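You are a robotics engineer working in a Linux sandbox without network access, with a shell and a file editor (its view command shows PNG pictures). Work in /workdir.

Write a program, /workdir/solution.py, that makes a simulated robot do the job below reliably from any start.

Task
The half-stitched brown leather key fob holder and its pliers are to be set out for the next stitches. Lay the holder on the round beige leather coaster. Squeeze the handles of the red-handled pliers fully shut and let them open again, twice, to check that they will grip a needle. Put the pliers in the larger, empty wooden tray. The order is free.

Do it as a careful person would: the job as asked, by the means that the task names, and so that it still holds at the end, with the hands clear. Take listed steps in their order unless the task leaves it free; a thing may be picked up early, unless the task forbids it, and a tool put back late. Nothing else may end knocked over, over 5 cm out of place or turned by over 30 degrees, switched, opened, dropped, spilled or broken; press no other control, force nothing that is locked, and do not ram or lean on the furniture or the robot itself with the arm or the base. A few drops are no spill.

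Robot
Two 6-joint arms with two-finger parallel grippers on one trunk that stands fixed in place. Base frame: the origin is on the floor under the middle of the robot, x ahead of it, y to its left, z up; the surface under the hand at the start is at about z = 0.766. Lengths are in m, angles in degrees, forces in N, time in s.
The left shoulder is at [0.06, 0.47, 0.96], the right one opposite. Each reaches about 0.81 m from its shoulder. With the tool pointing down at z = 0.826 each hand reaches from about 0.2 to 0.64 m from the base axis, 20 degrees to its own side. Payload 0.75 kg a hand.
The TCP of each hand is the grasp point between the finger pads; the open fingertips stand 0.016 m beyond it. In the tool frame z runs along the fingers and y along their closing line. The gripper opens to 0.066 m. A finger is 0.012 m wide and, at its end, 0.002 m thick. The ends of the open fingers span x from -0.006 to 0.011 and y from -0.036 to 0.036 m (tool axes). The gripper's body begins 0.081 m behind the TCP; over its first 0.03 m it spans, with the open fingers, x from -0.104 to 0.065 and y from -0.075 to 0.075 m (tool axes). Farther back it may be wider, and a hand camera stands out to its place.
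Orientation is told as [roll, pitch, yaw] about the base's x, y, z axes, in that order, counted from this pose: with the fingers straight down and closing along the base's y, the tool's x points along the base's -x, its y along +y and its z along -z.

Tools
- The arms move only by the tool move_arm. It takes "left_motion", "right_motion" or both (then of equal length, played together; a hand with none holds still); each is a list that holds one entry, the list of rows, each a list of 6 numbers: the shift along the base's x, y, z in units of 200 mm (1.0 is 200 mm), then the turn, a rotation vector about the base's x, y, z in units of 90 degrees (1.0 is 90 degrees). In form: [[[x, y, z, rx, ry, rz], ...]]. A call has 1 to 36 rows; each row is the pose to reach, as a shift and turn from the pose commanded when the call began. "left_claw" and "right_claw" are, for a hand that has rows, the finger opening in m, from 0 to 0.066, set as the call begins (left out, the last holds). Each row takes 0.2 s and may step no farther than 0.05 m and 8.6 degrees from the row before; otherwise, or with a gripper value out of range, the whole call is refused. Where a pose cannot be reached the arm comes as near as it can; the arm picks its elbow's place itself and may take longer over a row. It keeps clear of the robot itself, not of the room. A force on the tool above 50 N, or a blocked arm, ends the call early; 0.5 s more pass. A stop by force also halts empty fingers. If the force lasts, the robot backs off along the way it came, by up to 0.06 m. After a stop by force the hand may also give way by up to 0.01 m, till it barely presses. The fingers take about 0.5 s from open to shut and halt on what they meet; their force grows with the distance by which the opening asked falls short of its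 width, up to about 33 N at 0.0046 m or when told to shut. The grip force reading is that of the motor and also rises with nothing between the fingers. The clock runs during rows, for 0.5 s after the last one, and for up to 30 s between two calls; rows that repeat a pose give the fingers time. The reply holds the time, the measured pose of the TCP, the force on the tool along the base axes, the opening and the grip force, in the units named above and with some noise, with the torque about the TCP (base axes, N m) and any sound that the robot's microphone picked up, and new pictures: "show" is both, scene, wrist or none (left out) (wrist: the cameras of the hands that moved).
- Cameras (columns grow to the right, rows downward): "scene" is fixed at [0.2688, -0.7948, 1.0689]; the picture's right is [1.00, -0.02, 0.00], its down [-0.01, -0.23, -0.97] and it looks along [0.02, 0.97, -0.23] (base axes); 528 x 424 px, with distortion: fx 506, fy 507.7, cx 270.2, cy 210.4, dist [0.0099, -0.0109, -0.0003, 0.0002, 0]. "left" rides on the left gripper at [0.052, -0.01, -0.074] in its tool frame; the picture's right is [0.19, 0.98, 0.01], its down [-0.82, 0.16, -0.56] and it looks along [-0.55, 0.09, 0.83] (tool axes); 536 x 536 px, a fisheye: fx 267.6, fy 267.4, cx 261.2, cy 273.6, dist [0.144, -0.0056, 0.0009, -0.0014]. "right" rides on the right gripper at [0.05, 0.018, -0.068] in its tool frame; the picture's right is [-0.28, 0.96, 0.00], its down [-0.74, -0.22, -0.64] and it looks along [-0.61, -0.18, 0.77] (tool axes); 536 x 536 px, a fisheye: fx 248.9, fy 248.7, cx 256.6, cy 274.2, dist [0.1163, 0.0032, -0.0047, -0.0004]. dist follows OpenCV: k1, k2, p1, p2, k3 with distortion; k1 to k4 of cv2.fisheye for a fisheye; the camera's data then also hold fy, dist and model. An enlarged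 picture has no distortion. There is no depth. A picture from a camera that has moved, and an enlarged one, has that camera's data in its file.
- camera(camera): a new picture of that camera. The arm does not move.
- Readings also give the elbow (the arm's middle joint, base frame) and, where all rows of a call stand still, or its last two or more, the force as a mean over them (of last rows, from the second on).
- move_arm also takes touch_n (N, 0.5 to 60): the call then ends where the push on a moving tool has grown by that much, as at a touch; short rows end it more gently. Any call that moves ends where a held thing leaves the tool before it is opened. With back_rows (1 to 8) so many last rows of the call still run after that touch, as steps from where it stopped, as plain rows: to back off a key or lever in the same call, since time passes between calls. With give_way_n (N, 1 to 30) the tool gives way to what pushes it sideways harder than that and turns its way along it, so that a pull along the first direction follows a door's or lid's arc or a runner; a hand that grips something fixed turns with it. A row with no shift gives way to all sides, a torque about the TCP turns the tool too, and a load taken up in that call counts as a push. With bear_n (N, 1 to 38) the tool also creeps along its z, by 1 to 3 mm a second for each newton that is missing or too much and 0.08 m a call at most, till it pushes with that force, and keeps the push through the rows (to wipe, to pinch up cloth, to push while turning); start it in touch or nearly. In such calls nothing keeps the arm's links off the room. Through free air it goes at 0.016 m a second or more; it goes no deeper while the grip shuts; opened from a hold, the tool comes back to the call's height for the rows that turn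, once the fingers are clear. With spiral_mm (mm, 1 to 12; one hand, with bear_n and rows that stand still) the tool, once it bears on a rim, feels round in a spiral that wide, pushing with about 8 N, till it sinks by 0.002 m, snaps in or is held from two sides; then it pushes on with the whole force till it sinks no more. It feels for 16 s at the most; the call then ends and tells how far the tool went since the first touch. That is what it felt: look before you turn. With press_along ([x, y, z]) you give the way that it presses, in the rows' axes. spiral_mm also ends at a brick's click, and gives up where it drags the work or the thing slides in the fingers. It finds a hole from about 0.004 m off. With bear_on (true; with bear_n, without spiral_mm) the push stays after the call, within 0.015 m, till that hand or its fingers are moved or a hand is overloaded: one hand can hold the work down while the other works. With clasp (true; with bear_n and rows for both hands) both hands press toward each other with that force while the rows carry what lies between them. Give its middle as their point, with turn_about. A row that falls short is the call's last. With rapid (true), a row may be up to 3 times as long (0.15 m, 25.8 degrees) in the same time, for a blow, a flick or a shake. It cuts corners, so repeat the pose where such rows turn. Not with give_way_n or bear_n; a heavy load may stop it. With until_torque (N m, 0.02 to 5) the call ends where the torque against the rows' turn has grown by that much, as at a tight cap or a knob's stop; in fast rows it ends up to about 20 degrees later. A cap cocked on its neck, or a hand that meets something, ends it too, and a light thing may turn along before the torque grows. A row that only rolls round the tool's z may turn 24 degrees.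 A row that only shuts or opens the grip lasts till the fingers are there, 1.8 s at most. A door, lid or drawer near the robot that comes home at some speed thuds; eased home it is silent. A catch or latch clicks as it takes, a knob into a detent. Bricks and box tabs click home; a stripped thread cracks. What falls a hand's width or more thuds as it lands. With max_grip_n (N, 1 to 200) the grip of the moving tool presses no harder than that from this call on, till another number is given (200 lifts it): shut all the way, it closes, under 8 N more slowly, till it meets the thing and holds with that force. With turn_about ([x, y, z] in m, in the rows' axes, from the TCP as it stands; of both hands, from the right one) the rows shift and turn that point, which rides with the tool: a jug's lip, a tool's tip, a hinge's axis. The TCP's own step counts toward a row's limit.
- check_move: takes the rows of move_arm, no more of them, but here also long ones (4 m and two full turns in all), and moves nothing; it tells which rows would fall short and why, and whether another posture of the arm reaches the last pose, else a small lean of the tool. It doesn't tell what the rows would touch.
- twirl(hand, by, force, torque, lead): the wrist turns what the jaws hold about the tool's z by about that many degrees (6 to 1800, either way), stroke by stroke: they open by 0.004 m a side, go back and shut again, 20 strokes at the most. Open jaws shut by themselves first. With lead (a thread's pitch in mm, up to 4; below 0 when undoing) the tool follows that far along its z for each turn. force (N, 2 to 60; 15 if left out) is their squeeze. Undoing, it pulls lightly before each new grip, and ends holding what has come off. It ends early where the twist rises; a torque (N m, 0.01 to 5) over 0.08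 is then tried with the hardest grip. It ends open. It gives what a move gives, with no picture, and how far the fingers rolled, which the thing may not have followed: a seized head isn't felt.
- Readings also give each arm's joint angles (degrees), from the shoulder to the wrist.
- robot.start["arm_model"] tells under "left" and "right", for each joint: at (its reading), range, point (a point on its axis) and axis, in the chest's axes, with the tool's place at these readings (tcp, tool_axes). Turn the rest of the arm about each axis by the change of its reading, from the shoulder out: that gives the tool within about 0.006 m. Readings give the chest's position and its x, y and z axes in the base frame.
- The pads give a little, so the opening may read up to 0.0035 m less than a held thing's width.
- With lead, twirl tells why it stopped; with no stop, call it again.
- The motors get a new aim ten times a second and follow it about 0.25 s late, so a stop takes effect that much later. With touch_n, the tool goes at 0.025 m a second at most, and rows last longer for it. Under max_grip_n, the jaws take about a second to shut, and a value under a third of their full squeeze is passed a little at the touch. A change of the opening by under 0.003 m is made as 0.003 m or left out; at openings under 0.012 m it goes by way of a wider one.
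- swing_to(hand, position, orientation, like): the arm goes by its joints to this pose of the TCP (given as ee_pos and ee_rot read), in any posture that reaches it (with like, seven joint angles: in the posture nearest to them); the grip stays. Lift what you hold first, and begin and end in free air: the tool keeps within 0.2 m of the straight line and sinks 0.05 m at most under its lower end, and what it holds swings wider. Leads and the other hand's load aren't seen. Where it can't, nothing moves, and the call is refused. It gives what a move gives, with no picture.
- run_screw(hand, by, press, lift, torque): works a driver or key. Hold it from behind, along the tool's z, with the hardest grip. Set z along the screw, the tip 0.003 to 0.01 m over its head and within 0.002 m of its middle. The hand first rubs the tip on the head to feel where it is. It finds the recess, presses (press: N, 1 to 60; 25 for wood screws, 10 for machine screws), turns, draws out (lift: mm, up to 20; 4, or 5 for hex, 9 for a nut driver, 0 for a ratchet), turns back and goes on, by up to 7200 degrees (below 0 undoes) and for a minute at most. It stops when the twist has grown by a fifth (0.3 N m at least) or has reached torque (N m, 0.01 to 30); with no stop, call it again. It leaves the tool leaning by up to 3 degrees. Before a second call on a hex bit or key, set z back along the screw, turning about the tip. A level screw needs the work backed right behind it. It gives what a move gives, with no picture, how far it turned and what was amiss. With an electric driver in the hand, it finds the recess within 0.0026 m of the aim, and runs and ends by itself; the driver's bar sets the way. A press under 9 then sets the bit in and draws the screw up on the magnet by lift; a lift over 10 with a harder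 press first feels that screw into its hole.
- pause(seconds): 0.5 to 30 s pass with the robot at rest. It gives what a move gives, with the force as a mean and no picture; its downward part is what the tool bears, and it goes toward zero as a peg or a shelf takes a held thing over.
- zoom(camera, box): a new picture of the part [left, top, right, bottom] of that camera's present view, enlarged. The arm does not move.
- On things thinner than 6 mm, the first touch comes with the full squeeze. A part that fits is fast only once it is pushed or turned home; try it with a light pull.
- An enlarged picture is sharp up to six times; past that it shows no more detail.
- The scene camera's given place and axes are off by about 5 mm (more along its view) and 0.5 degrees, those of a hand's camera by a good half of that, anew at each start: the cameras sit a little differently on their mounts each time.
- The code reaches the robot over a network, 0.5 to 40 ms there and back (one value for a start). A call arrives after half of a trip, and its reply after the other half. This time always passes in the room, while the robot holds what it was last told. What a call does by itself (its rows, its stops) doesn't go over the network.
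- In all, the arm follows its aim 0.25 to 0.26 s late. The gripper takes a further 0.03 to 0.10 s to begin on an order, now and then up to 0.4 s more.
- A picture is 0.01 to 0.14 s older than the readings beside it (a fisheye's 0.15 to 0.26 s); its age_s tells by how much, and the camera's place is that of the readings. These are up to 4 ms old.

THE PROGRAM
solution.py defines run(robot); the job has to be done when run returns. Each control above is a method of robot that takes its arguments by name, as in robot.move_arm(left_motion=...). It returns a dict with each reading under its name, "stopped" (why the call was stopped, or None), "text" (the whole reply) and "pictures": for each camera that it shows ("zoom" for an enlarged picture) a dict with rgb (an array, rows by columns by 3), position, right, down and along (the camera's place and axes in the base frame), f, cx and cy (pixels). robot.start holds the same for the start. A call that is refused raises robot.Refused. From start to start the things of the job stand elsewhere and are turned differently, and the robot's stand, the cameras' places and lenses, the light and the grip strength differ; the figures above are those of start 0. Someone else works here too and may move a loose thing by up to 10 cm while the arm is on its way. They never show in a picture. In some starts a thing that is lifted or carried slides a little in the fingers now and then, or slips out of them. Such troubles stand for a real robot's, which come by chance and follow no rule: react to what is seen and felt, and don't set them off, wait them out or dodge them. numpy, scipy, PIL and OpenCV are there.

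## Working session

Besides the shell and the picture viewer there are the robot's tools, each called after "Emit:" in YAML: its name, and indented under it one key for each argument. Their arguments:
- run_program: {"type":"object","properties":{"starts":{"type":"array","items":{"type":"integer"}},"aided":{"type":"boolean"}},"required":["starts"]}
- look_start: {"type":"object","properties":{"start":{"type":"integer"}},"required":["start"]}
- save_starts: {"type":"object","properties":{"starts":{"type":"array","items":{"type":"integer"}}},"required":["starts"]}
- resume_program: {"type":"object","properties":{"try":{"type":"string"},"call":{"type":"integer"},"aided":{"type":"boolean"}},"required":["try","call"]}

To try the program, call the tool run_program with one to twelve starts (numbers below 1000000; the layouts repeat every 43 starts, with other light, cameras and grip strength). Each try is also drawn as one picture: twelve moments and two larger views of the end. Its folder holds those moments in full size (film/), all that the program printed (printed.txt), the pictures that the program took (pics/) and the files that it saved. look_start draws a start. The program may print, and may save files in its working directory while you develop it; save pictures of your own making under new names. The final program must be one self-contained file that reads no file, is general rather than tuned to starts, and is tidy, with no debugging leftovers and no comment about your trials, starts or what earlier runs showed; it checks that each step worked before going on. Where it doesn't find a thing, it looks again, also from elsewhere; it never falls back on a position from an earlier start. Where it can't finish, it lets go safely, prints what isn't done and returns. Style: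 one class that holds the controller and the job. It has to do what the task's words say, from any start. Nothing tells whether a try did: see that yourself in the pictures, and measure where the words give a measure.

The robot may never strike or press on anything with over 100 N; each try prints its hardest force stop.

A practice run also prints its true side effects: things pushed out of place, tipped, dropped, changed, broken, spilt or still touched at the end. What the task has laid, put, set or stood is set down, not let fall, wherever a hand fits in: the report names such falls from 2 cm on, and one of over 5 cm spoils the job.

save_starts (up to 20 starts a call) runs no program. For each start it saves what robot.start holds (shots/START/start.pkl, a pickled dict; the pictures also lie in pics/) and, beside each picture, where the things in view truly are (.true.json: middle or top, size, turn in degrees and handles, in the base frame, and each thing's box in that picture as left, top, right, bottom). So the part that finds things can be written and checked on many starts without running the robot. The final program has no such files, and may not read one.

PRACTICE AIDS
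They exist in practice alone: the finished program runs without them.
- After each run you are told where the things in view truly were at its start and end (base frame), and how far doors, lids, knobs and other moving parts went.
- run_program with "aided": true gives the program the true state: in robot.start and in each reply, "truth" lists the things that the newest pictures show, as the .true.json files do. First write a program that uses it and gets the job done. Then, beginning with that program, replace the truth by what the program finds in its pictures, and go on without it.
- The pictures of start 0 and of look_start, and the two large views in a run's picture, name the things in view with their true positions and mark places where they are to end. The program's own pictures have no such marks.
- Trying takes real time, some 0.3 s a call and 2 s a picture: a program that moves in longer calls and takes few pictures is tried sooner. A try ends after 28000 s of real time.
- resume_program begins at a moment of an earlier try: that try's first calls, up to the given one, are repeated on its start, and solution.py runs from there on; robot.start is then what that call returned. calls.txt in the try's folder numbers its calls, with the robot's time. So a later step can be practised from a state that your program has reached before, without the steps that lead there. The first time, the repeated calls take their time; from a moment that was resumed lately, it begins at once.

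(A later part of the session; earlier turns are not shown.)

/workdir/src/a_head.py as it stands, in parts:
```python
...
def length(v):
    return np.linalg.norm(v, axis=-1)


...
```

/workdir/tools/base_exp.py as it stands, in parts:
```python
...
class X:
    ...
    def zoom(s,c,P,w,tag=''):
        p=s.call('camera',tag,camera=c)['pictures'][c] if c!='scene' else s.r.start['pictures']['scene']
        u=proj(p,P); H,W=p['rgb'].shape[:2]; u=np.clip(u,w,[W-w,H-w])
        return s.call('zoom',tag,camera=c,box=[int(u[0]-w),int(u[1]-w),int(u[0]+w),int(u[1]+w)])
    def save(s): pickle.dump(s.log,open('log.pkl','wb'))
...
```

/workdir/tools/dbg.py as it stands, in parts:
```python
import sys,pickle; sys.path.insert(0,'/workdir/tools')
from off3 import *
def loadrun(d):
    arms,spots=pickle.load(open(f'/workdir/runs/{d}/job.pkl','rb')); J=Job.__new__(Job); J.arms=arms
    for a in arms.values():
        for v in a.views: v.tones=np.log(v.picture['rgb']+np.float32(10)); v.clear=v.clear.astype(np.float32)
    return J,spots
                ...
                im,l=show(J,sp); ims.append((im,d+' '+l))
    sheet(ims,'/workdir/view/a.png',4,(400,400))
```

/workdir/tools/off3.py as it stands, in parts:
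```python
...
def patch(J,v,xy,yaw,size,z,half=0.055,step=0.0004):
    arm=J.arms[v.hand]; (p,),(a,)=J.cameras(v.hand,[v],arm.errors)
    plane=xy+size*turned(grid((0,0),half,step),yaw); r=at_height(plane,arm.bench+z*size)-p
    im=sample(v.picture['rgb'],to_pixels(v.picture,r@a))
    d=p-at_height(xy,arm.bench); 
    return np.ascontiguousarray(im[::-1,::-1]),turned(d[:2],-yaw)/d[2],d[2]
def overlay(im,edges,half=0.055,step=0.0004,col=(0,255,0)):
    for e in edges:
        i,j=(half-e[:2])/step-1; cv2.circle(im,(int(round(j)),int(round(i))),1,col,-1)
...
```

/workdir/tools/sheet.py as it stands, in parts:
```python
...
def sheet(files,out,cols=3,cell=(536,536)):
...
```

```bash
cd /workdir && grep -v "cal " runs/010_start16/log.txt | awk -F'[][ ]' '$2>=82 && $2<=125' | sed 's/needle \[.*leathe/H/; s/ joint.*//; s/  */ /g' | cut -c1-150 | head -90
```

```text
[82 t176] same coaster right 1 xy [318.5 222.1] yaw -0.3 size 0.951 lift 0.0 score 0.97/0.97 seen 1.00 []
[82 t176] plan holder right [ 2. 0. 0. 0. 45. 0.] 6.49 on_the_way xy [530.1 52.9] yaw 18.5 size 0.938 lift 0.0
[83 t180] move right [531.6 74.1 149.5] err [-2. -0.8 -3.3] [-0.5 -0.3 0.6] F [-14.4, -18.3, 1.3] open 65.9 str 578.8
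[84 t182] move right [531.6 74.1 113.5] err [ 0.1 -0.6 2.1] [-0.2 -0.2 0.1] F [2.6, 3.9, 6.0] open 65.9 str 576.2
[85 t182] same holder right 1 xy [530.8 71.6] yaw 38.7 size 0.932 lift 0.0 score 0.81/0.81 seen 0.88 []
[85 t182] plan holder right [ 2. 0. 0. 0. 45. 0.] 6.72 on_the_way xy [530.8 51.6] yaw 18.7 size 0.932 lift 0.0
[86 t186] move right [532.3 72.7 63.5] err [-0.9 -1. -0.8] [ 0.2 0.3 -0.1] F [-1.5, -2.1, 5.7] open 65.9 str 572.1
[87 t187] same holder right 1 xy [531.2 71.7] yaw 38.8 size 0.941 lift 0.0 score 0.79/0.79 seen 1.00 []
[88 t189] move right [532.7 72.9 38.5] err [-0.7 -1.7 -1.5] [-0. 0.1 -0.2] F [-15.3, -20.3, 6.2] open 65.9 str 572.7
[89 t190] same holder right 1 xy [531. 71.1] yaw 38.7 size 0.948 lift 0.0 score 0.58/0.58 seen 1.00 []
[90 t191] move right [532.5 72.3 16.5] err [-0.9 1.4 1.9] [0.3 0.1 0.4] F [-14.8, -19.0, 8.4] open 65.9 str 574.4
[91 t193] move right [532.5 72.3 -0.5] err [1.3 2. 2.5] [ 0.5 -0.7 0.4] F [-15.8, -21.3, 8.2] open 65.9 str 576.2
[92 t194] touch -1.5
[93 t196] grip right 0.0 -> 52.1 23.8 tip [536.2 71.9 2.4]
[93 t196] TRUE shut H [540. 66. 759.] y-142.0 t0
[94 t196] route [0. 0.] False
[95 t198] TRUE held H [539. 65. 774.] y-142.0 t1
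[95 t198] move right [536.2 71.9 22.5] err [ 0.1 -1.2 -4.8] [-1. 0.3 -0.2] F [-1.4, -3.5, -9.6] open 52.1 str 576.6
[96 t200] TRUE held H [534. 44. 778.] y-161.0 t0
[96 t200] move right [532.6 52.2 22.5] err [-1.3 -2.4 -0.5] [-0.2 -0.4 0. ] F [-13.7, -22.7, 6.0] open 52.1 str 577.0
[97 t201] TRUE held H [538. 47. 774.] y-161.0 t0
[97 t201] move right [532.6 52.2 16.5] err [2.6 0.2 1.4] [ 0.2 -0.1 0.1] F [-12.4, -19.3, 6.2] open 52.1 str 581.0
[98 t202] TRUE held H [538. 47. 774.] y-162.0 t0
[98 t202] move right [532.6 52.2 16.5] err [ 2.6 -0.3 1.5] [ 0.2 -0. -0.1] F [13.8, 20.2, -7.5] open 52.1 str 581.1
[99 t204] TRUE held H [533. 46. 768.] y-161.0 t0
[99 t204] move right [532.6 52.2 16.5] err [-1.9 -0.6 -5. ] [-0.1 0. 0. ] F [17.5, 27.4, -10.6] open 52.1 str 579.1
[100 t205] TRUE held H [533. 47. 769.] y-161.0 t1
[100 t205] move right [532.6 52.2 16.5] err [-2.7 -0.7 -3.5] [-0.4 0.3 0.3] F [-1.0, -3.2, -7.5] open 52.1 str 579.0
[101 t206] TRUE held H [536. 46. 759.] y-161.0 t0
[101 t206] move right [532.6 52.2 -0.5] err [ 0.4 -0.6 3.5] [ 0. -0.1 0.3] F [-15.0, -20.0, 7.9] open 52.1 str 580.5
[102 t207] TRUE held H [538. 48. 763.] y-161.0 t0
[103 t209] TRUE held H [538. 49. 763.] y-161.0 t1
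[103 t209] move right [532.6 52.2 -0.5] err [2.4 2.6 7.8] [ 1. -0.5 0.2] F [-13.6, -21.2, 6.7] open 52.1 str 581.3
[104 t210] TRUE held H [538. 50. 765.] y-161.0 t1
[104 t210] touch 3.8
[105 t211] grip right 66.0 -> 65.9 0.1 tip [535.5 55.1 8.8]
[106 t214] move right [535.5 55.1 50. ] err [ 1.2 2.1 -1. ] [ 0.2 0.3 -0. ] F [4.1, 6.2, -9.0] open 65.9 str 581.5
[107 t215] move right [536.7 57.1 110. ] err [ 0.7 -0.1 -1. ] [-0.3 0. 0. ] F [-0.7, -2.1, -9.0] open 65.9 str 584.2
[107 t215] plan holder right [ 2. 0. 0. 0. 45. 3.] 7.15 on_the_way xy [533.3 54.6] yaw 18.3 size 0.948 lift 0.0
[108 t217] move right [537.4 57. 150. ] err [ 0.6 0.8 -1.9] [ 0. -0. 0.3] F [-0.3, -0.3, -7.6] open 65.9 str 588.9
[109 t221] move right [304.5 184.6 150. ] err [ -39.4 -114.6 12.1] [ 0.6 0.6 -1.4] F [6.4, 13.7, -2.6] open 65.9 str 602.7
[110 t222] same coaster right 1 xy [318.4 222.1] yaw 1.2 size 0.952 lift 0.0 score 0.98/0.98 seen 1.00 []
[110 t222] plan holder right [ 2. 0. 0. 0. 45. 3.] 7.16 on_the_way xy [533.3 54.6] yaw 18.3 size 0.948 lift 0.0
[111 t227] move right [535.1 55.2 162. ] err [-2.5 -1.5 -5.9] [-1.4 0.1 0.1] F [-16.3, -26.4, -1.5] open 65.9 str 586.5
[112 t229] move right [535.1 55.2 113.5] err [ 3.1 -3.1 0.5] [ 0.4 -0.3 -0.1] F [3.9, 6.0, 4.8] open 65.9 str 579.0
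[113 t230] same holder right 1 xy [531.2 56.6] yaw 18.6 size 0.941 lift 0.0 score 0.80/0.80 seen 0.82 []
[113 t230] plan holder right [ 2. 0. 0. 0. 45. 3.] 7.05 on_the_way xy [531.2 56.6] yaw 18.6 size 0.941 lift 0.0
[114 t233] move right [533. 57.2 63.5] err [ 0.1 -2. 1.6] [-0. -0.3 -0.2] F [-12.2, -19.3, 4.5] open 65.9 str 576.6
[115 t234] same holder right 1 xy [530.8 56.3] yaw 18.8 size 0.942 lift 0.0 score 0.72/0.72 seen 1.00 []
[116 t236] move right [532.6 56.9 38.5] err [1.1 1. 0.8] [ 0.4 -0.3 0. ] F [-15.5, -21.5, 6.1] open 65.9 str 578.2
[117 t237] not confirmed holder xy [531.4 56.5] yaw 18.3 size 0.955 lift 0.0 score 0.57/0.57 seen 1.00
[117 t237] see holder right 1 xy [531.5 56.5] yaw 18.3 size 0.955 lift 0.0 score 0.58/0.58 seen 1.00 [0.47, 0.4, 0.31]
[118 t239] move right [533.3 57.1 16.5] err [ 0. -0.1 2.2] [ 0.2 -0.1 0.3] F [-14.0, -21.4, 7.9] open 65.9 str 579.2
[119 t241] move right [533.3 57.1 -0.5] err [1.2 1.7 4.3] [ 0.8 -0.4 0.1] F [-15.4, -23.1, 8.1] open 65.9 str 581.2
[121 t244] move right [533.3 57.1 -0.5] err [0.8 0.3 3.9] [ 0.1 -0.4 0. ] F [0.1, 3.1, 4.5] open 65.7 str 581.7
[122 t245] touch -0.1
[123 t246] grip right 0.0 -> 51.9 24.3 tip [534.4 56.9 3.4]
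[123 t246] TRUE shut H [537. 51. 758.] y-162.0 t1
[124 t246] route [0. 0.] False
[125 t248] TRUE held H [537. 52. 772.] y-162.0 t1
[125 t248] move right [534.4 56.9 22.5] err [-0.4 -0.1 -5.5] [-0.1 0.4 0.1] F [14.6, 21.6, -12.0] open 51.9 str 580.5
```

View /workdir/runs/010_start16/film.png

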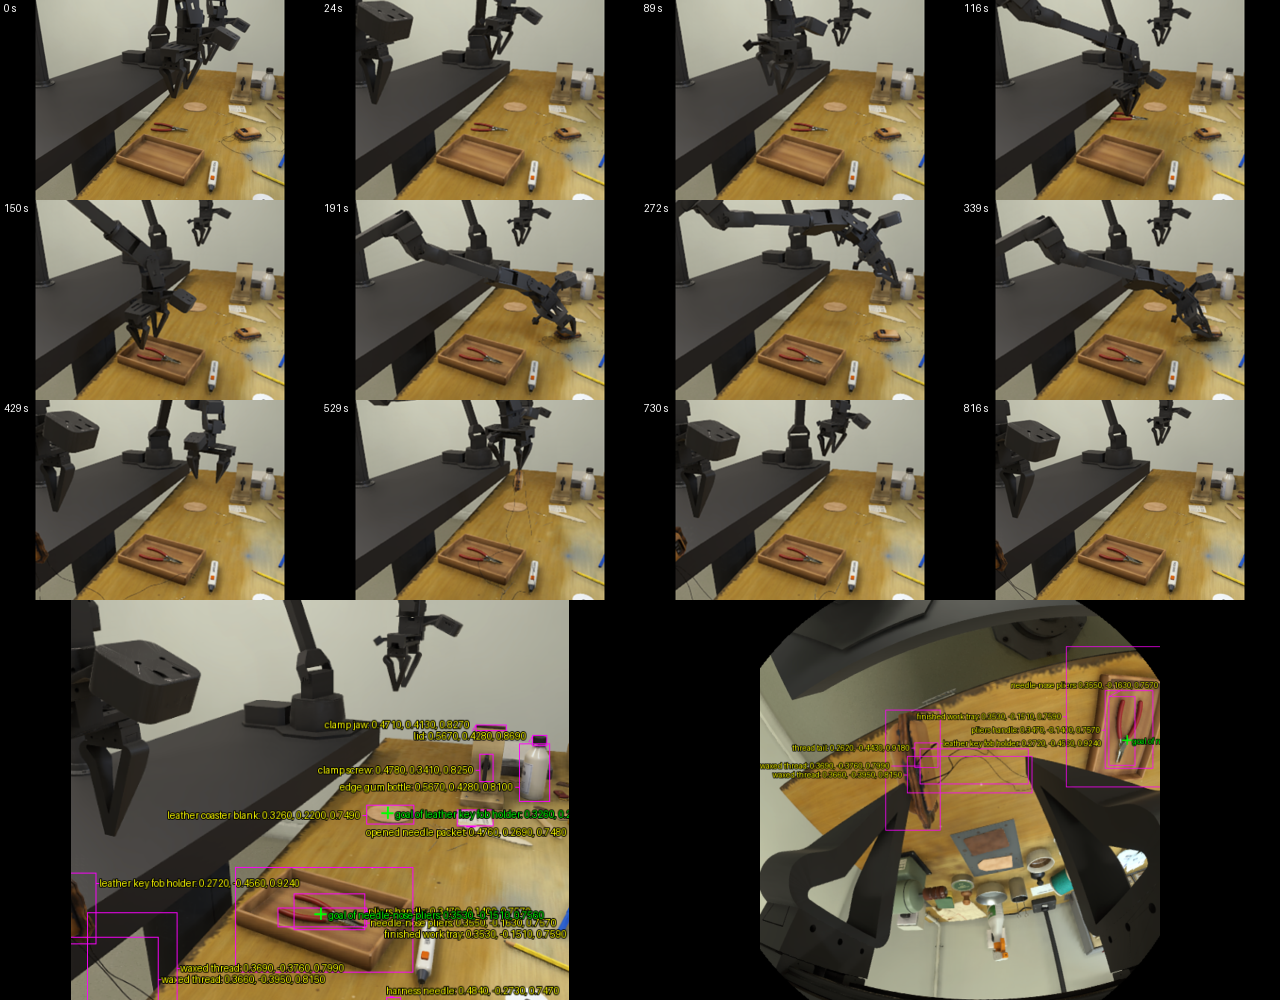

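```bash
cd /workdir; grep "plan holder\|grip\|touch\|MISS holder\|TRUE shut" runs/010_start16/log.txt | awk -F'[][ ]' '$2>=76 && $2<=230' | sed 's/needle \[.*leathe/H/; s/ joint.*//; s/  */ /g' | cut -c1-150 | head -60; ls runs/010_start16/pics | tr '\n' ' ' | cut -c1-1500
```

```text
[76 t164] grip right 66.0 -> 65.9 0.0 tip [ 314.3 -147.1 6.3]
[79 t168] plan holder right [ 2. 0. 0. 0. 45. 0.] 6.48 on_the_way xy [530.1 52.9] yaw 18.5 size 0.938 lift 0.0
[82 t176] plan holder right [ 2. 0. 0. 0. 45. 0.] 6.49 on_the_way xy [530.1 52.9] yaw 18.5 size 0.938 lift 0.0
[85 t182] plan holder right [ 2. 0. 0. 0. 45. 0.] 6.72 on_the_way xy [530.8 51.6] yaw 18.7 size 0.932 lift 0.0
[92 t194] touch -1.5
[93 t196] grip right 0.0 -> 52.1 23.8 tip [536.2 71.9 2.4]
[93 t196] TRUE shut H [540. 66. 759.] y-142.0 t0
[104 t210] touch 3.8
[105 t211] grip right 66.0 -> 65.9 0.1 tip [535.5 55.1 8.8]
[107 t215] plan holder right [ 2. 0. 0. 0. 45. 3.] 7.15 on_the_way xy [533.3 54.6] yaw 18.3 size 0.948 lift 0.0
[110 t222] plan holder right [ 2. 0. 0. 0. 45. 3.] 7.16 on_the_way xy [533.3 54.6] yaw 18.3 size 0.948 lift 0.0
[113 t230] plan holder right [ 2. 0. 0. 0. 45. 3.] 7.05 on_the_way xy [531.2 56.6] yaw 18.6 size 0.941 lift 0.0
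[122 t245] touch -0.1
[123 t246] grip right 0.0 -> 51.9 24.3 tip [534.4 56.9 3.4]
[123 t246] TRUE shut H [537. 51. 758.] y-162.0 t1
[130 t255] touch -0.3
[131 t256] grip right 66.0 -> 65.9 0.0 tip [534.2 56.4 4.4]
[133 t260] plan holder right [ 2. 0. 0. 3. 45. 3.] 7.24 on_the_way xy [532.5 55.9] yaw 17.0 size 0.955 lift 0.0
[136 t267] plan holder right [ 2. 0. 0. 3. 45. 3.] 7.24 on_the_way xy [532.5 55.9] yaw 17.0 size 0.955 lift 0.0
[139 t275] plan holder right [ 2. 0. 0. 0. 45. 3.] 7.07 on_the_way xy [531. 57.] yaw 19.4 size 0.935 lift 0.0
[148 t290] touch -0.8
[149 t292] grip right 0.0 -> 51.9 24.3 tip [532.4 60.3 3. ]
[149 t292] TRUE shut H [536. 55. 758.] y-161.0 t1
[155 t298] touch -0.3
[156 t300] grip right 66.0 -> 65.9 0.1 tip [538.2 58.3 4.2]
[158 t304] plan holder right [ 2. 0. 0. 3. 45. 3.] 9.0 on_the_way xy [395.8 37.8] yaw 17.6 size 0.952 lift 0.0
[161 t311] plan holder right [ 2. 0. 0. 3. 45. 3.] 9.0 on_the_way xy [395.8 37.8] yaw 17.6 size 0.952 lift 0.0
[164 t318] plan holder right [ 2. 0. 0. 0. 45. 3.] 7.07 on_the_way xy [535.7 58.6] yaw 20.4 size 0.931 lift 0.0
[173 t333] touch -0.3
[174 t335] grip right 0.0 -> 52.1 24.1 tip [538.1 57.8 2.8]
[174 t335] TRUE shut H [542. 53. 758.] y-160.0 t1
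[180 t342] touch 0.9
[181 t343] grip right 66.0 -> 65.9 0.1 tip [541.1 61.1 8.7]
[183 t347] plan holder right [ 2. 0. 0. 3. 45. 3.] 9.81 on_the_way xy [398.2 19.8] yaw 18.5 size 0.951 lift 0.0
[186 t354] plan holder right [ 2. 0. 0. 3. 45. 3.] 9.81 on_the_way xy [398.2 19.8] yaw 18.5 size 0.951 lift 0.0
[189 t362] plan holder right [ 2. 0. 0. 3. 45. 3.] 8.39 on_the_way xy [378.9 42.5] yaw -17.0 size 0.940 lift 0.0
[200 t378] touch 0.4
[201 t380] grip right 0.0 -> 51.7 23.9 tip [544.5 59.8 4.5]
[201 t380] TRUE shut H [547. 54. 758.] y-156.0 t1
[207 t389] touch 2.7
[208 t392] grip right 66.0 -> 65.5 0.1 tip [380.5 45.1 6.2]
[210 t395] plan holder left [2. 0. 0. 0. 0. 0.] 0.61 on_coaster xy [315.4 213.2] yaw -18.2 size 0.945 lift 0.0
[215 t407] plan holder left [2. 0. 0. 0. 0. 0.] 0.62 on_coaster xy [314.2 214. ] yaw -18.2 size 0.945 lift 0.0
[218 t412] MISS holder left 1 xy [367.3 -77.9] yaw 84.9 size 0.895 lift 0.0 score 0.20/0.20 seen 1.00 [0.17, 0.16, 0.16]
[221 t418] MISS holder left 1 xy [417. -80.2] yaw 78.3 size 0.991 lift 0.0 score 0.29/0.29 seen 0.80 [0.18, 0.0, 0.0]
[223 t423] MISS holder left 1 xy [349.2 -74.8] yaw 83.0 size 0.914 lift 0.0 score 0.18/0.18 seen 1.00 [0.17, 0.0, 0.0]
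[225 t430] MISS holder left 1 xy [417. -70.7] yaw 83.2 size 1.202 lift 0.0 score 0.26/0.26 seen 1.00 [0.22, 0.18, 0.17]
000_left.json 000_left.png 000_right.json 000_right.png 000_scene.json 000_scene.png 007_left.json 007_left.png 010_left.json 010_left.png 013_left.json 013_left.png 015_left.json 015_left.png 018_left.json 018_left.png 020_left.json 020_left.png 024_right.json 024_right.png 026_right.json 026_right.png 029_right.json 029_right.png 032_right.json 032_right.png 034_right.json 034_right.png 037_right.json 037_right.png 043_right.json 043_right.png 047_right.json 047_right.png 049_right.json 049_right.png 052_right.json 052_right.png 059_right.json 059_right.png 063_right.json 063_right.png 075_right.json 075_right.png 079_right.json 079_right.png 081_right.json 081_right.png 083_right.json 083_right.png 089_right.json 089_right.png 092_right.json 092_right.png 094_right.json 094_right.png 096_right.json 096_right.png 102_right.json 102_right.png 106_right.json 106_right.png 108_right.json 108_right.png 110_right.json 110_right.png 116_right.json 116_right.png 134_right.json 134_right.png 138_right.json 138_right.png 140_right.json 140_right.png 142_right.json 142_right.png 150_right.json 150_right.png 163_right.json 163_right.png 167_right.json 167_right.png 169_right.json 169_right.png 171_right.json 171_right.png 179_right.json 179_right.png 191_right.json 191_right.png 194_right.json 194_right.png 197_right.json 197_right.png 199_right.json 199_right.png 206_right.json 206_right.png 218_right.json 218_right.png 222_right.json 222_right.png 224_right.json 224_right.png 226_ri
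```

```bash
cd /workdir && cat > tools/roots.py <<'EOF'
import sys; sys.path.insert(0,'/workdir/tools')
from dbg import *
ims=[]
for d in sys.argv[1:]:
    J,S=loadrun(d); S=[s for s in S if s['name']=='holder' and s['ok'] and len(s['views'])==1]; P=[]
    for sp in S:
        a=J.arms[sp['hand']]; a.errors=sp['errors']; a.bench=sp['bench']; t=sp['thing']
        im,sl,z=patch(J,a.views[sp['views'][0]],t.xy,t.yaw,t.size,0.002+t.lift,0.06,0.0003)
        P.append((z+0.12*length(sl),im,sp['n']))
    _,im,n=min(P,key=lambda p:p[0]); im=(255*(im/255.)**0.6).astype(np.uint8)
    overlay(im,np.array([[x,y] for x in np.arange(-3,4)*0.01 for y in(-0.0275,0.0275)]),0.06,0.0003); overlay(im,np.zeros((1,2)),0.06,0.0003,(0,0,255))
    ims.append((im,f'{d} {n}'))
sheet(ims,'/workdir/view/a.png',4,(400,400))
EOF
OMP_NUM_THREADS=1 python3 tools/roots.py 010_start{9,12,15,16,19} 009_start{2,5,6}
```

```text
(no output)
```

View /workdir/view/a.png

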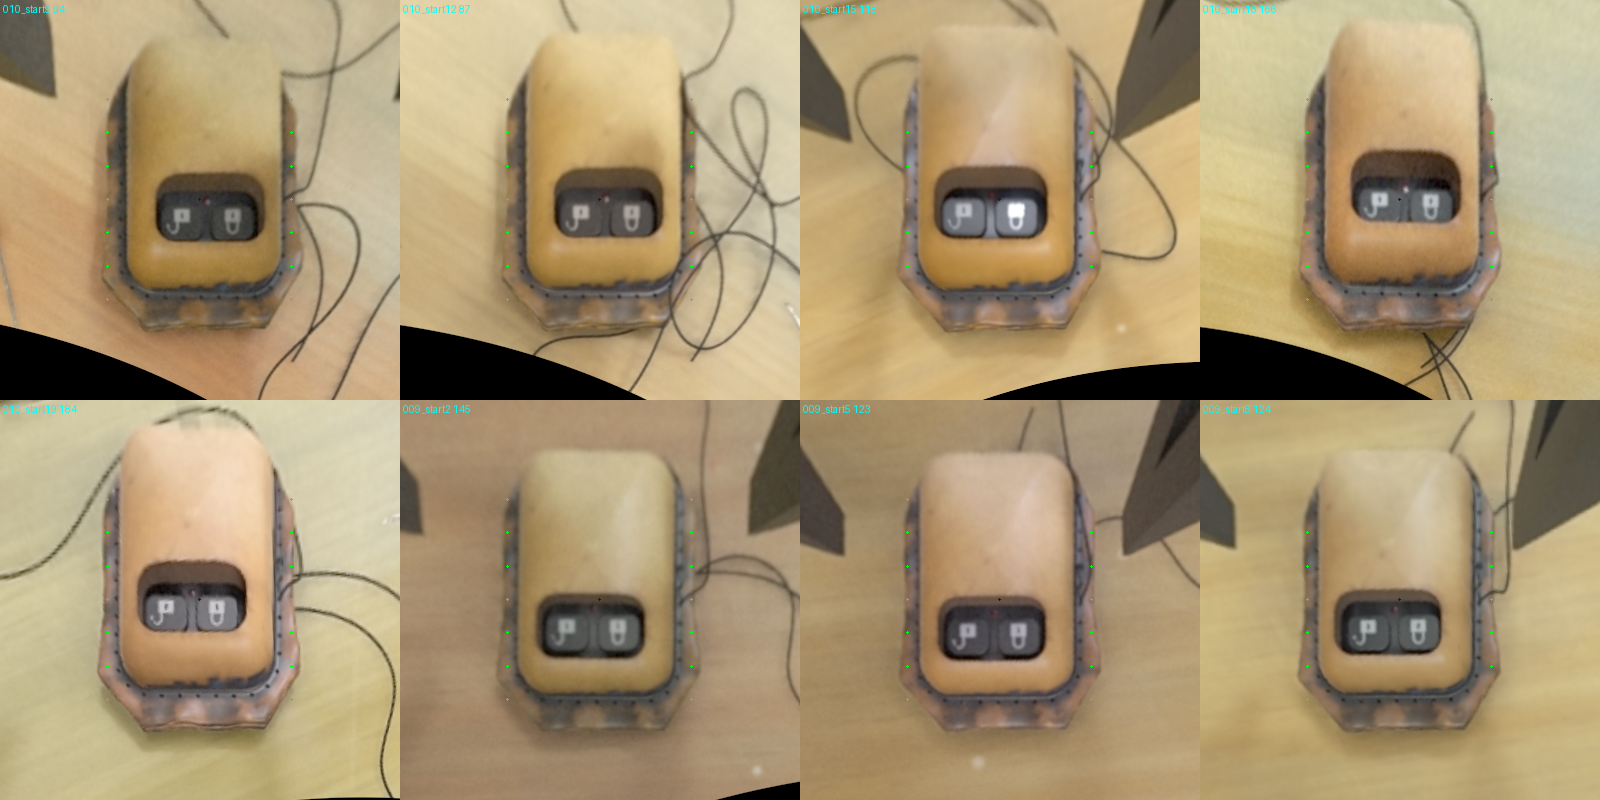

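```bash
cd /workdir && ls runs/010_start16/pics/*right.png | sed 's/.*\///' | tail -42 | tr '\n' ' '; grep -v "cal " runs/010_start16/log.txt | awk -F'[][ ]' '$2>=196 && $2<=212' | sed 's/needle \[.*leathe/H/; s/ joint.*//; s/  */ /g' | cut -c1-150; sed -n 228,252p runs/010_start16/calls.txt | tr '\n' ';'; ls runs/010_start16/film
```

```text
222_right.png 224_right.png 226_right.png 236_right.png 279_right.png 281_right.png 283_right.png 285_right.png 287_right.png 290_right.png 307_right.png 309_right.png 311_right.png 314_right.png 316_right.png 318_right.png 335_right.png 337_right.png 339_right.png 341_right.png 344_right.png 346_right.png 350_right.png 352_right.png 386_right.png 388_right.png 390_right.png 392_right.png 395_right.png 397_right.png 414_right.png 416_right.png 418_right.png 420_right.png 422_right.png 424_right.png 441_right.png 443_right.png 445_right.png 447_right.png 449_right.png 452_right.png [196 t373] move right [539.6 62.7 16.5] err [0.7 0.9 0.2] [ 0.4 -0.2 0. ] F [7.6, 10.9, 0.4] open 65.9 str 579.8
[197 t375] move right [539.6 62.7 -0.5] err [-0.8 2.4 4.2] [ 0.7 -0.2 0.3] F [-12.8, -20.3, 9.6] open 65.9 str 580.2
[199 t377] move right [539.6 62.7 -0.5] err [ 4.2 -2.5 4.4] [ 0.3 -0.2 -0.3] F [4.6, 7.5, 3.7] open 65.9 str 580.8
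[200 t378] touch 0.4
[201 t380] grip right 0.0 -> 51.7 23.9 tip [544.5 59.8 4.5]
[201 t380] TRUE shut H [547. 54. 758.] y-156.0 t1
[202 t380] route [15. 0.] False
[203 t382] TRUE held H [547. 54. 772.] y-156.0 t2
[203 t382] move right [544.5 59.8 22.5] err [-0. 0. -4.5] [-0.2 0.4 0. ] F [15.5, 23.2, -11.7] open 51.4 str 580.6
[204 t385] TRUE held H [381. 38. 774.] y162.0 t1
[204 t385] move right [380.7 42. 22.5] err [-1.8 -1.3 -0.4] [-1.6 -0.7 0.7] F [-7.4, -28.0, 4.5] open 51.4 str 578.8
[205 t387] TRUE held H [383. 39. 767.] y162.0 t1
[205 t387] move right [380.7 42. 16.5] err [ 0.5 -0.2 -2.1] [-0.2 0.2 -0.1] F [-9.6, -25.3, 5.8] open 51.4 str 580.2
[206 t388] TRUE held H [383. 42. 758.] y162.0 t2
[206 t388] move right [380.7 42. -0.5] err [-0.3 3. 6.7] [ 0.4 -0.5 0.3] F [-7.1, -22.8, 10.2] open 51.4 str 580.6
[207 t389] TRUE held H [383. 42. 758.] y162.0 t2
[207 t389] touch 2.7
[208 t392] grip right 66.0 -> 65.5 0.1 tip [380.5 45.1 6.2]
[209 t394] move right [380.5 45.1 50. ] err [ 0.5 2.6 -3.3] [0.5 0.3 0. ] F [8.9, 25.5, -8.9] open 65.5 str 579.8
[210 t395] move right [381. 47.7 110. ] err [ 1.2 -0.3 -1.6] [-0.3 -0.2 -0.2] F [2.9, 8.6, -7.7] open 65.5 str 582.9
[210 t395] plan holder left [2. 0. 0. 0. 0. 0.] 0.61 on_coaster xy [315.4 213.2] yaw -18.2 size 0.945 lift 0.0
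[211 t397] move right [382.2 47.4 202.3] err [1. 0.3 6.5] [ 0.2 -0.1 -0. ] F [-8.8, -30.9, -4.5] open 65.5 str 598.9
[212 t402] move right [ 270. -420. 202.3] err [ 1.2 0.5 13.3] [ 1.3 0.6 -1.3] F [10.9, 4.0, -0.4] open 65.5 str 312.9
228 439.5 s move_arm;229 440.2 s move_arm;230 442.6 s move_arm;231 443.3 s move_arm;232 446.1 s move_arm;233 446.8 s move_arm;234 449.4 s move_arm;235 450.1 s move_arm;236 452.9 s move_arm;237 453.6 s move_arm;238 456.2 s move_arm;239 456.9 s move_arm;240 461.3 s move_arm;241 462.9 s move_arm;242 463.6 s move_arm;243 466.0 s move_arm;244 466.7 s move_arm;245 469.4 s move_arm;246 470.2 s move_arm;247 472.8 s move_arm;248 473.5 s move_arm;249 476.3 s move_arm;250 477.0 s move_arm;251 479.6 s move_arm;252 480.3 s move_arm;00_0s.png
01_24s.png
02_89s.png
03_116s.png
04_150s.png
05_191s.png
06_272s.png
07_339s.png
08_429s.png
09_529s.png
10_730s.png
11_816s.png
```

```bash
cd /workdir && python3 - <<'EOF'
import sys; sys.path.insert(0,'tools')
from PIL import Image
import numpy as np
ims=[]
for n in (226,279,283,290,388,452):
    im=np.array(Image.open(f'runs/010_start16/pics/{n}_right.png').convert('RGB'))[90:390,60:460]
    im=(255*(im/255.)**0.55).astype(np.uint8)
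    ims.append(np.array(Image.fromarray(im).resize((640,480),Image.LANCZOS)))
Image.fromarray(np.vstack([np.hstack(ims[:3]),np.hstack(ims[3:])])).save('view/a.png')
EOF
```

```text
(no output)
```

View /workdir/view/a.png

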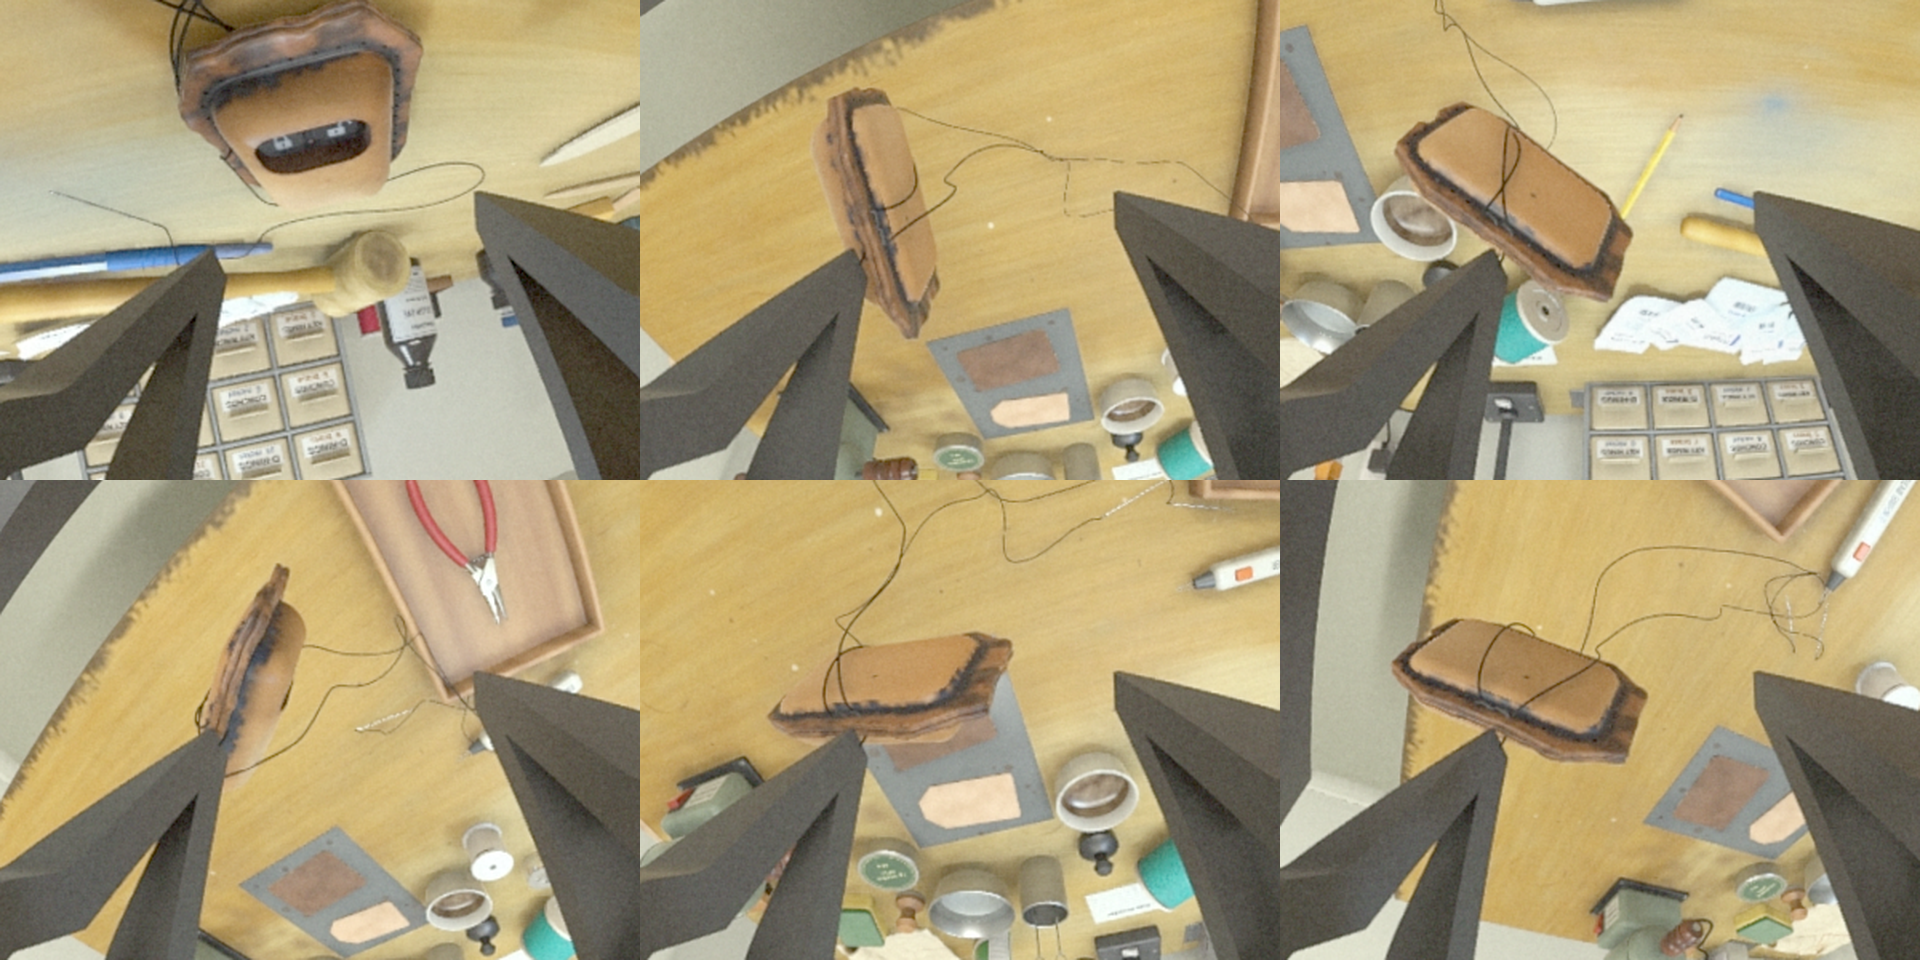

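```bash
cd /workdir && sed -n 205,211p runs/010_start16/calls.txt && cat > solution.py <<'EOF'
import numpy as np
def run(robot):
    def go(d,n=6,**k):
        rows=np.outer(np.linspace(0,1,n+1)[1:],np.r_[np.array(d[:3])/200,np.array(d[3:] or [0,0,0])/90])
        return robot.move_arm(right_motion=[rows.tolist()],**k)
    def tell(tag,r):
        T={t["name"]:t for t in robot.camera(camera="right")["truth"]}
        print(tag,r["right_ee_pos"],r["right_opening"],r["stopped"],*[(k[:8],T[k]["centre"],T[k].get("tilt"),T[k].get("size")) for k in("leather key fob holder","thread tail") if k in T])
    tell("start",go([0,0,0],1))
    tell("up",go([0,0,40],8)); robot.zoom(camera="scene",box=[280,220,400,320])
    tell("down",go([0,0,-46],10))
    tell("shut",go([0,0,0],5,right_claw=0.0))
    go([0,0,0],5,right_claw=0.066)
    tell("up",go([0,0,46],8))
    tell("down",go([0,0,-52],10))
    tell("rub",go([-25,0,0],8))
    tell("up",go([0,0,52],8))
    tell("high",go([0,0,60],8)); robot.camera(camera="scene"); robot.camera(camera="left")
EOF
```

```text
205 386.7 s move_arm
206 388.4 s move_arm
207 389.4 s move_arm
208 391.6 s move_arm
209 393.7 s move_arm
210 395.4 s move_arm
211 397.2 s move_arm
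```

Emit:
resume_program:
  try: "010_start16"
  call: 208
  aided: true

```text
start 16: the program ran to its end; ended at 412 s after 22 calls; force stops 0; side effects: thread is still touched; picture: runs/011_start16/film.png
truly, at the start (base frame, m): leather key fob holder middle [0.537, 0.067, 0.758], turned -142.0 degrees; leather coaster blank middle [0.326, 0.22, 0.749], turned 152.0 degrees; pliers handle middle [0.296, 0.023, 0.751], turned to 11.0 degrees (shut 11.0, open 0.0); needle-nose pliers middle [0.31, 0.004, 0.751], turned 16.0 degrees; finished work tray middle [0.351, -0.154, 0.759], turned 175.0 degrees; broken needle point middle [0.416, 0.193, 0.747], turned -36.0 degrees; spare harness needle middle [0.432, 0.196, 0.747], turned -28.0 degrees; thread burner button middle [0.492, -0.192, 0.763], slid to -0.0 (shut 0.0, open 0.002); thread burner middle [0.49, -0.18, 0.755], turned -82.0 degrees; spare harness needle middle [0.432, 0.117, 0.747], turned -95.0 degrees; clamp screw middle [0.478, 0.341, 0.825], turned to 0.0 degrees (shut 0.0, open 720.0); spare harness needle middle [0.47, 0.128, 0.747], turned -121.0 degrees; opened needle packet middle [0.476, 0.269, 0.748], its own corners [[0.438, 0.295, 0.747], [0.454, 0.23, 0.747], [0.513, 0.244, 0.747], [0.498, 0.309, 0.747]], 100% lying open; bone folder middle [0.519, 0.202, 0.75], turned -19.0 degrees; harness needle middle [0.544, -0.046, 0.747], turned 125.0 degrees; car key fob unlock button middle [0.522, 0.064, 0.762], slid to -0.0 (shut 0.0, open 0.001)
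truly, at the end (base frame, m): leather key fob holder middle [0.352, 0.014, 0.804], turned 17.0 degrees; leather coaster blank middle [0.326, 0.22, 0.749], turned 152.0 degrees; pliers handle middle [0.347, -0.14, 0.757], turned to 11.0 degrees (shut 11.0, open 0.0); needle-nose pliers middle [0.355, -0.163, 0.757], turned 0.0 degrees; finished work tray middle [0.353, -0.151, 0.759], turned 175.0 degrees; car key fob lock button middle [0.367, 0.014, 0.812], slid to -0.0 (shut 0.0, open 0.001); car key fob middle [0.35, 0.016, 0.803], turned 17.0 degrees; thread tail middle [0.341, 0.024, 0.8]; car key fob unlock button middle [0.369, 0.016, 0.8], slid to -0.0 (shut 0.0, open 0.001); waxed thread middle [0.332, 0.013, 0.776]; harness needle middle [0.405, -0.025, 0.747], turned 18.0 degrees; spare harness needle middle [0.432, 0.117, 0.747], turned -95.0 degrees; waxed thread middle [0.478, 0.015, 0.772]; spare harness needle middle [0.47, 0.128, 0.747], turned -121.0 degrees; broken needle point middle [0.416, 0.193, 0.747], turned -36.0 degrees; spare harness needle middle [0.432, 0.196, 0.747], turned -28.0 degrees
truly, parts that move: pliers handle turns from 11 (shut) to 0 (open) degrees: 11 at the start, -0 to 11 on the way, 11 at the end; thread burner button slides from 0 (shut) to 2 (open) mm: -0 at the start, -0 to -0 on the way, -0 at the end; clamp screw turns from 0 (shut) to 720 (open) degrees: 0 at the start, 0 to 0 on the way, 0 at the end; car key fob unlock button slides from 0 (shut) to 1 (open) mm: -0 at the start, -0 to -0 on the way, -0 at the end; clamp jaw slides from 0 (shut) to 7 (open) mm: 0 at the start, 0 to 0 on the way, 0 at the end; car key fob lock button slides from 0 (shut) to 1 (open) mm: -0 at the start, -0 to -0 on the way, -0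 at the end
start [0.3763, 0.0478, 0.7733] 0.0655 None ('leather ', [0.384, 0.039, 0.758], 1, [0.076, 0.056, 0.022]) ('thread t', [0.397, -0.008, 0.748], None, None)
up [0.3761, 0.0475, 0.7982] 0.0655 None ('leather ', [0.381, 0.033, 0.765], 24, [0.076, 0.056, 0.022]) ('thread t', [0.396, -0.01, 0.752], None, None)
down [0.3768, 0.0514, 0.7802] 0.0657 None ('leather ', [0.382, 0.034, 0.76], 6, [0.076, 0.056, 0.022]) ('thread t', [0.398, -0.01, 0.748], None, None)
shut [0.377, 0.0535, 0.7807] 0.0393 None ('leather ', [0.389, 0.047, 0.759], 3, [0.076, 0.056, 0.022]) ('thread t', [0.396, -0.001, 0.748], None, None)
up [0.3756, 0.0477, 0.7983] 0.0659 None ('leather ', [0.383, 0.032, 0.765], 24, [0.076, 0.056, 0.022]) ('thread t', [0.399, -0.009, 0.752], None, None)
down [0.3769, 0.0527, 0.7785] 0.0659 None ('leather ', [0.384, 0.033, 0.762], 18, [0.076, 0.056, 0.022]) ('thread t', [0.402, -0.006, 0.748], None, None)
rub [0.3621, 0.0504, 0.7727] 0.0653 None ('leather ', [0.382, 0.034, 0.758], 2, [0.076, 0.056, 0.022]) ('thread t', [0.396, -0.006, 0.749], None, None)
up [0.3517, 0.0478, 0.7993] 0.0659 None ('leather ', [0.37, 0.025, 0.765], 24, [0.076, 0.056, 0.022]) ('thread t', [0.378, -0.009, 0.753], None, None)
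high [0.3519, 0.0481, 0.8551] 0.0659 None ('leather ', [0.353, 0.008, 0.804], 87, [0.076, 0.056, 0.022]) ('thread t', [0.341, 0.016, 0.798], None, None)
```

```bash
cd /workdir && cat > solution.py <<'EOF'
import numpy as np
def run(robot):
    def go(d,n=6,**k):
        rows=np.outer(np.linspace(0,1,n+1)[1:],np.r_[np.array(d[:3])/200,np.array(d[3:] or [0,0,0])/90])
        return robot.move_arm(right_motion=[rows.tolist()],**k)
    P=robot.camera(camera="scene")["pictures"]["scene"]
    def zoom(r):
        d=np.array(r["right_ee_pos"])+[0.0,-0.03,-0.018]-P["position"]; z=d@P["along"]
        u,v=P["cx"]+P["f"]*(d@P["right"])/z,P["cy"]+P["f"]*(d@P["down"])/z
        robot.zoom(camera="scene",box=[int(u-36),int(v-30),int(u+36),int(v+30)])
    zoom(go([0,0,0],1)); zoom(go([0,0,45],8)); zoom(go([0,0,60],8))
EOF
```

```text
(no output)
```

Emit:
resume_program:
  try: "010_start16"
  call: 208
  aided: true

```text
start 16: the program ran to its end; ended at 397 s after 7 calls; force stops 0; side effects: thread is still touched; picture: runs/012_start16/film.png
truly, at the start (base frame, m): leather key fob holder middle [0.537, 0.067, 0.758], turned -142.0 degrees; leather coaster blank middle [0.326, 0.22, 0.749], turned 152.0 degrees; pliers handle middle [0.296, 0.023, 0.751], turned to 11.0 degrees (shut 11.0, open 0.0); needle-nose pliers middle [0.31, 0.004, 0.751], turned 16.0 degrees; finished work tray middle [0.351, -0.154, 0.759], turned 175.0 degrees; broken needle point middle [0.416, 0.193, 0.747], turned -36.0 degrees; spare harness needle middle [0.432, 0.196, 0.747], turned -28.0 degrees; thread burner button middle [0.492, -0.192, 0.763], slid to -0.0 (shut 0.0, open 0.002); thread burner middle [0.49, -0.18, 0.755], turned -82.0 degrees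; spare harness needle middle [0.432, 0.117, 0.747], turned -95.0 degrees; clamp screw middle [0.478, 0.341, 0.825], turned to 0.0 degrees (shut 0.0, open 720.0); spare harness needle middle [0.47, 0.128, 0.747], turned -121.0 degrees; opened needle packet middle [0.476, 0.269, 0.748], its own corners [[0.438, 0.295, 0.747], [0.454, 0.23, 0.747], [0.513, 0.244, 0.747], [0.498, 0.309, 0.747]], 100% lying open; bone folder middle [0.519, 0.202, 0.75], turned -19.0 degrees; harness needle middle [0.544, -0.046, 0.747], turned 125.0 degrees; car key fob unlock button middle [0.522, 0.064, 0.762], slid to -0.0 (shut 0.0, open 0.001)
truly, at the end (base frame, m): leather key fob holder middle [0.375, 0.011, 0.811], turned -30.0 degrees; leather coaster blank middle [0.326, 0.22, 0.749], turned 152.0 degrees; pliers handle middle [0.347, -0.14, 0.757], turned to 11.0 degrees (shut 11.0, open 0.0); needle-nose pliers middle [0.355, -0.163, 0.757], turned 0.0 degrees; finished work tray middle [0.353, -0.151, 0.759], turned 175.0 degrees; thread tail middle [0.37, 0.026, 0.803]; car key fob middle [0.374, 0.014, 0.809], turned -30.0 degrees; car key fob lock button middle [0.384, 0.001, 0.819], slid to -0.0 (shut 0.0, open 0.001); car key fob unlock button middle [0.386, 0.0, 0.807], slid to -0.0 (shut 0.0, open 0.001); waxed thread middle [0.456, -0.012, 0.761]; spare harness needle middle [0.432, 0.117, 0.747], turned -95.0 degrees; waxed thread middle [0.491, 0.024, 0.774]; spare harness needle middle [0.47, 0.128, 0.747], turned -121.0 degrees; broken needle point middle [0.416, 0.193, 0.747], turned -36.0 degrees; spare harness needle middle [0.432, 0.196, 0.747], turned -28.0 degrees; harness needle middle [0.529, -0.037, 0.747], turned 121.0 degrees
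truly, parts that move: pliers handle turns from 11 (shut) to 0 (open) degrees: 11 at the start, 11 to 11 on the way, 11 at the end; thread burner button slides from 0 (shut) to 2 (open) mm: -0 at the start, -0 to -0 on the way, -0 at the end; clamp screw turns from 0 (shut) to 720 (open) degrees: 0 at the start, 0 to 0 on the way, 0 at the end; car key fob unlock button slides from 0 (shut) to 1 (open) mm: -0 at the start, -0 to -0 on the way, -0 at the end; clamp jaw slides from 0 (shut) to 7 (open) mm: 0 at the start, 0 to 0 on the way, 0 at the end; car key fob lock button slides from 0 (shut) to 1 (open) mm: -0 at the start, -0 to -0 on the way, -0 at the end
```

```bash
cd /workdir && python3 - <<'EOF'
from PIL import Image
import numpy as np,glob
F=sorted(glob.glob('runs/012_start16/pics/*zoom*.png')); print(F)
ims=[np.array(Image.open(f).convert('RGB').resize((640,533),Image.LANCZOS)) for f in F]
Image.fromarray((255*(np.hstack(ims)/255.)**0.55).astype(np.uint8)).save('view/a.png')
EOF
```

```text
['runs/012_start16/pics/247_zoom.png', 'runs/012_start16/pics/249_zoom.png', 'runs/012_start16/pics/251_zoom.png']
```

View /workdir/view/a.png

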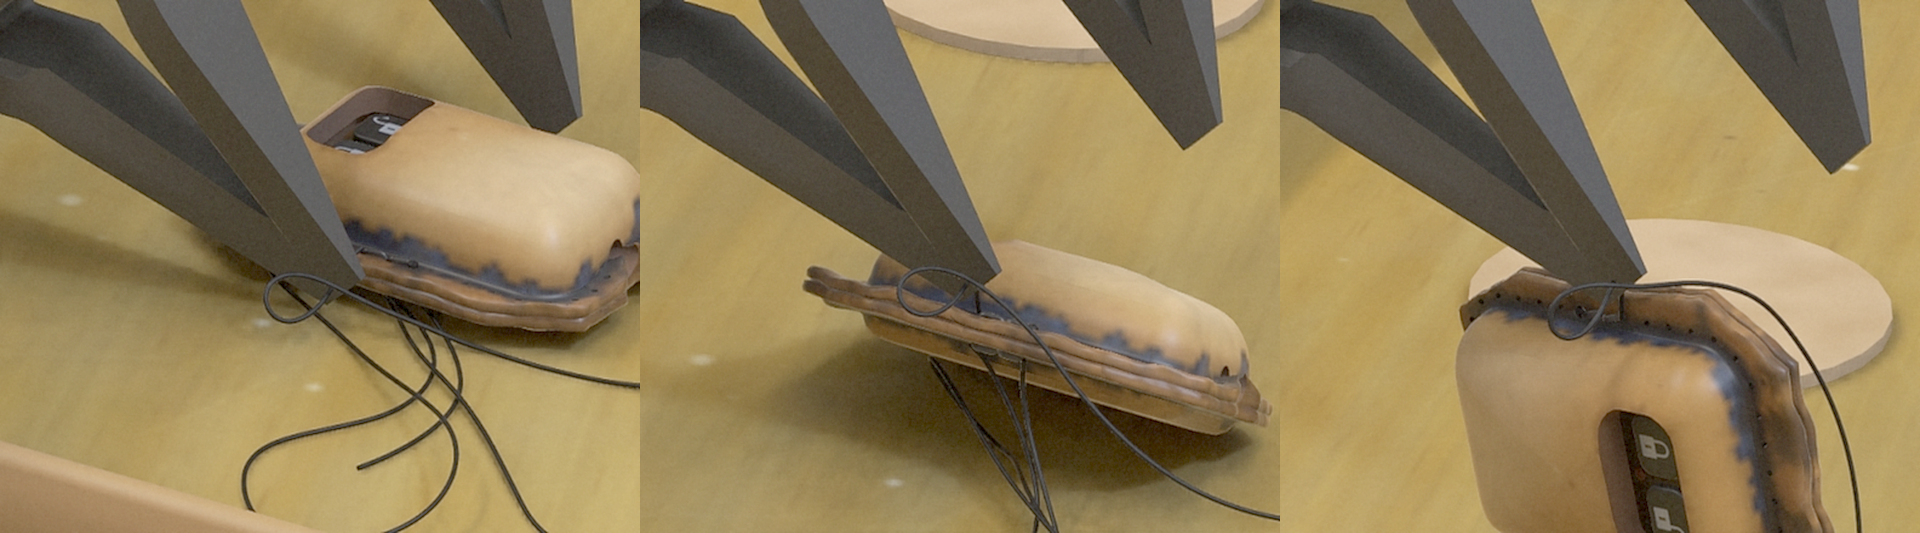

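```bash
cd /workdir && cat > solution.py <<'EOF'
import numpy as np
def run(robot):
    def go(d,n=6,**k):
        rows=np.outer(np.linspace(0,1,n+1)[1:],np.r_[np.array(d[:3])/200,np.array(d[3:] or [0,0,0])/90])
        return robot.move_arm(right_motion=[rows.tolist()],**k)
    P=robot.camera(camera="scene")["pictures"]["scene"]
    def zoom(r):
        d=np.array(r["right_ee_pos"])+[0.0,-0.01,-0.018]-P["position"]; z=d@P["along"]
        u,v=P["cx"]+P["f"]*(d@P["right"])/z,P["cy"]+P["f"]*(d@P["down"])/z
        T={t["name"]:t for t in robot.zoom(camera="scene",box=[int(u-42),int(v-35),int(u+42),int(v+35)])["truth"]}
        print(r["right_ee_pos"],r["right_opening"],r["right_contact_force"],r["stopped"],*[(T[k]["centre"],T[k].get("tilt")) for k in("leather key fob holder",) if k in T])
    go([0,0,30,22,-6,0],8)
    zoom(go([5,-12,0],6,right_claw=0.028))
    zoom(go([0,0,-14,-10,3,0],8))
    zoom(go([0,0,-10,-4,1,0],8))
    zoom(go([0,0,0],6,right_claw=0.066))
    zoom(go([0,0,40],8)); zoom(go([0,0,60],8))
EOF
```

```text
(no output)
```

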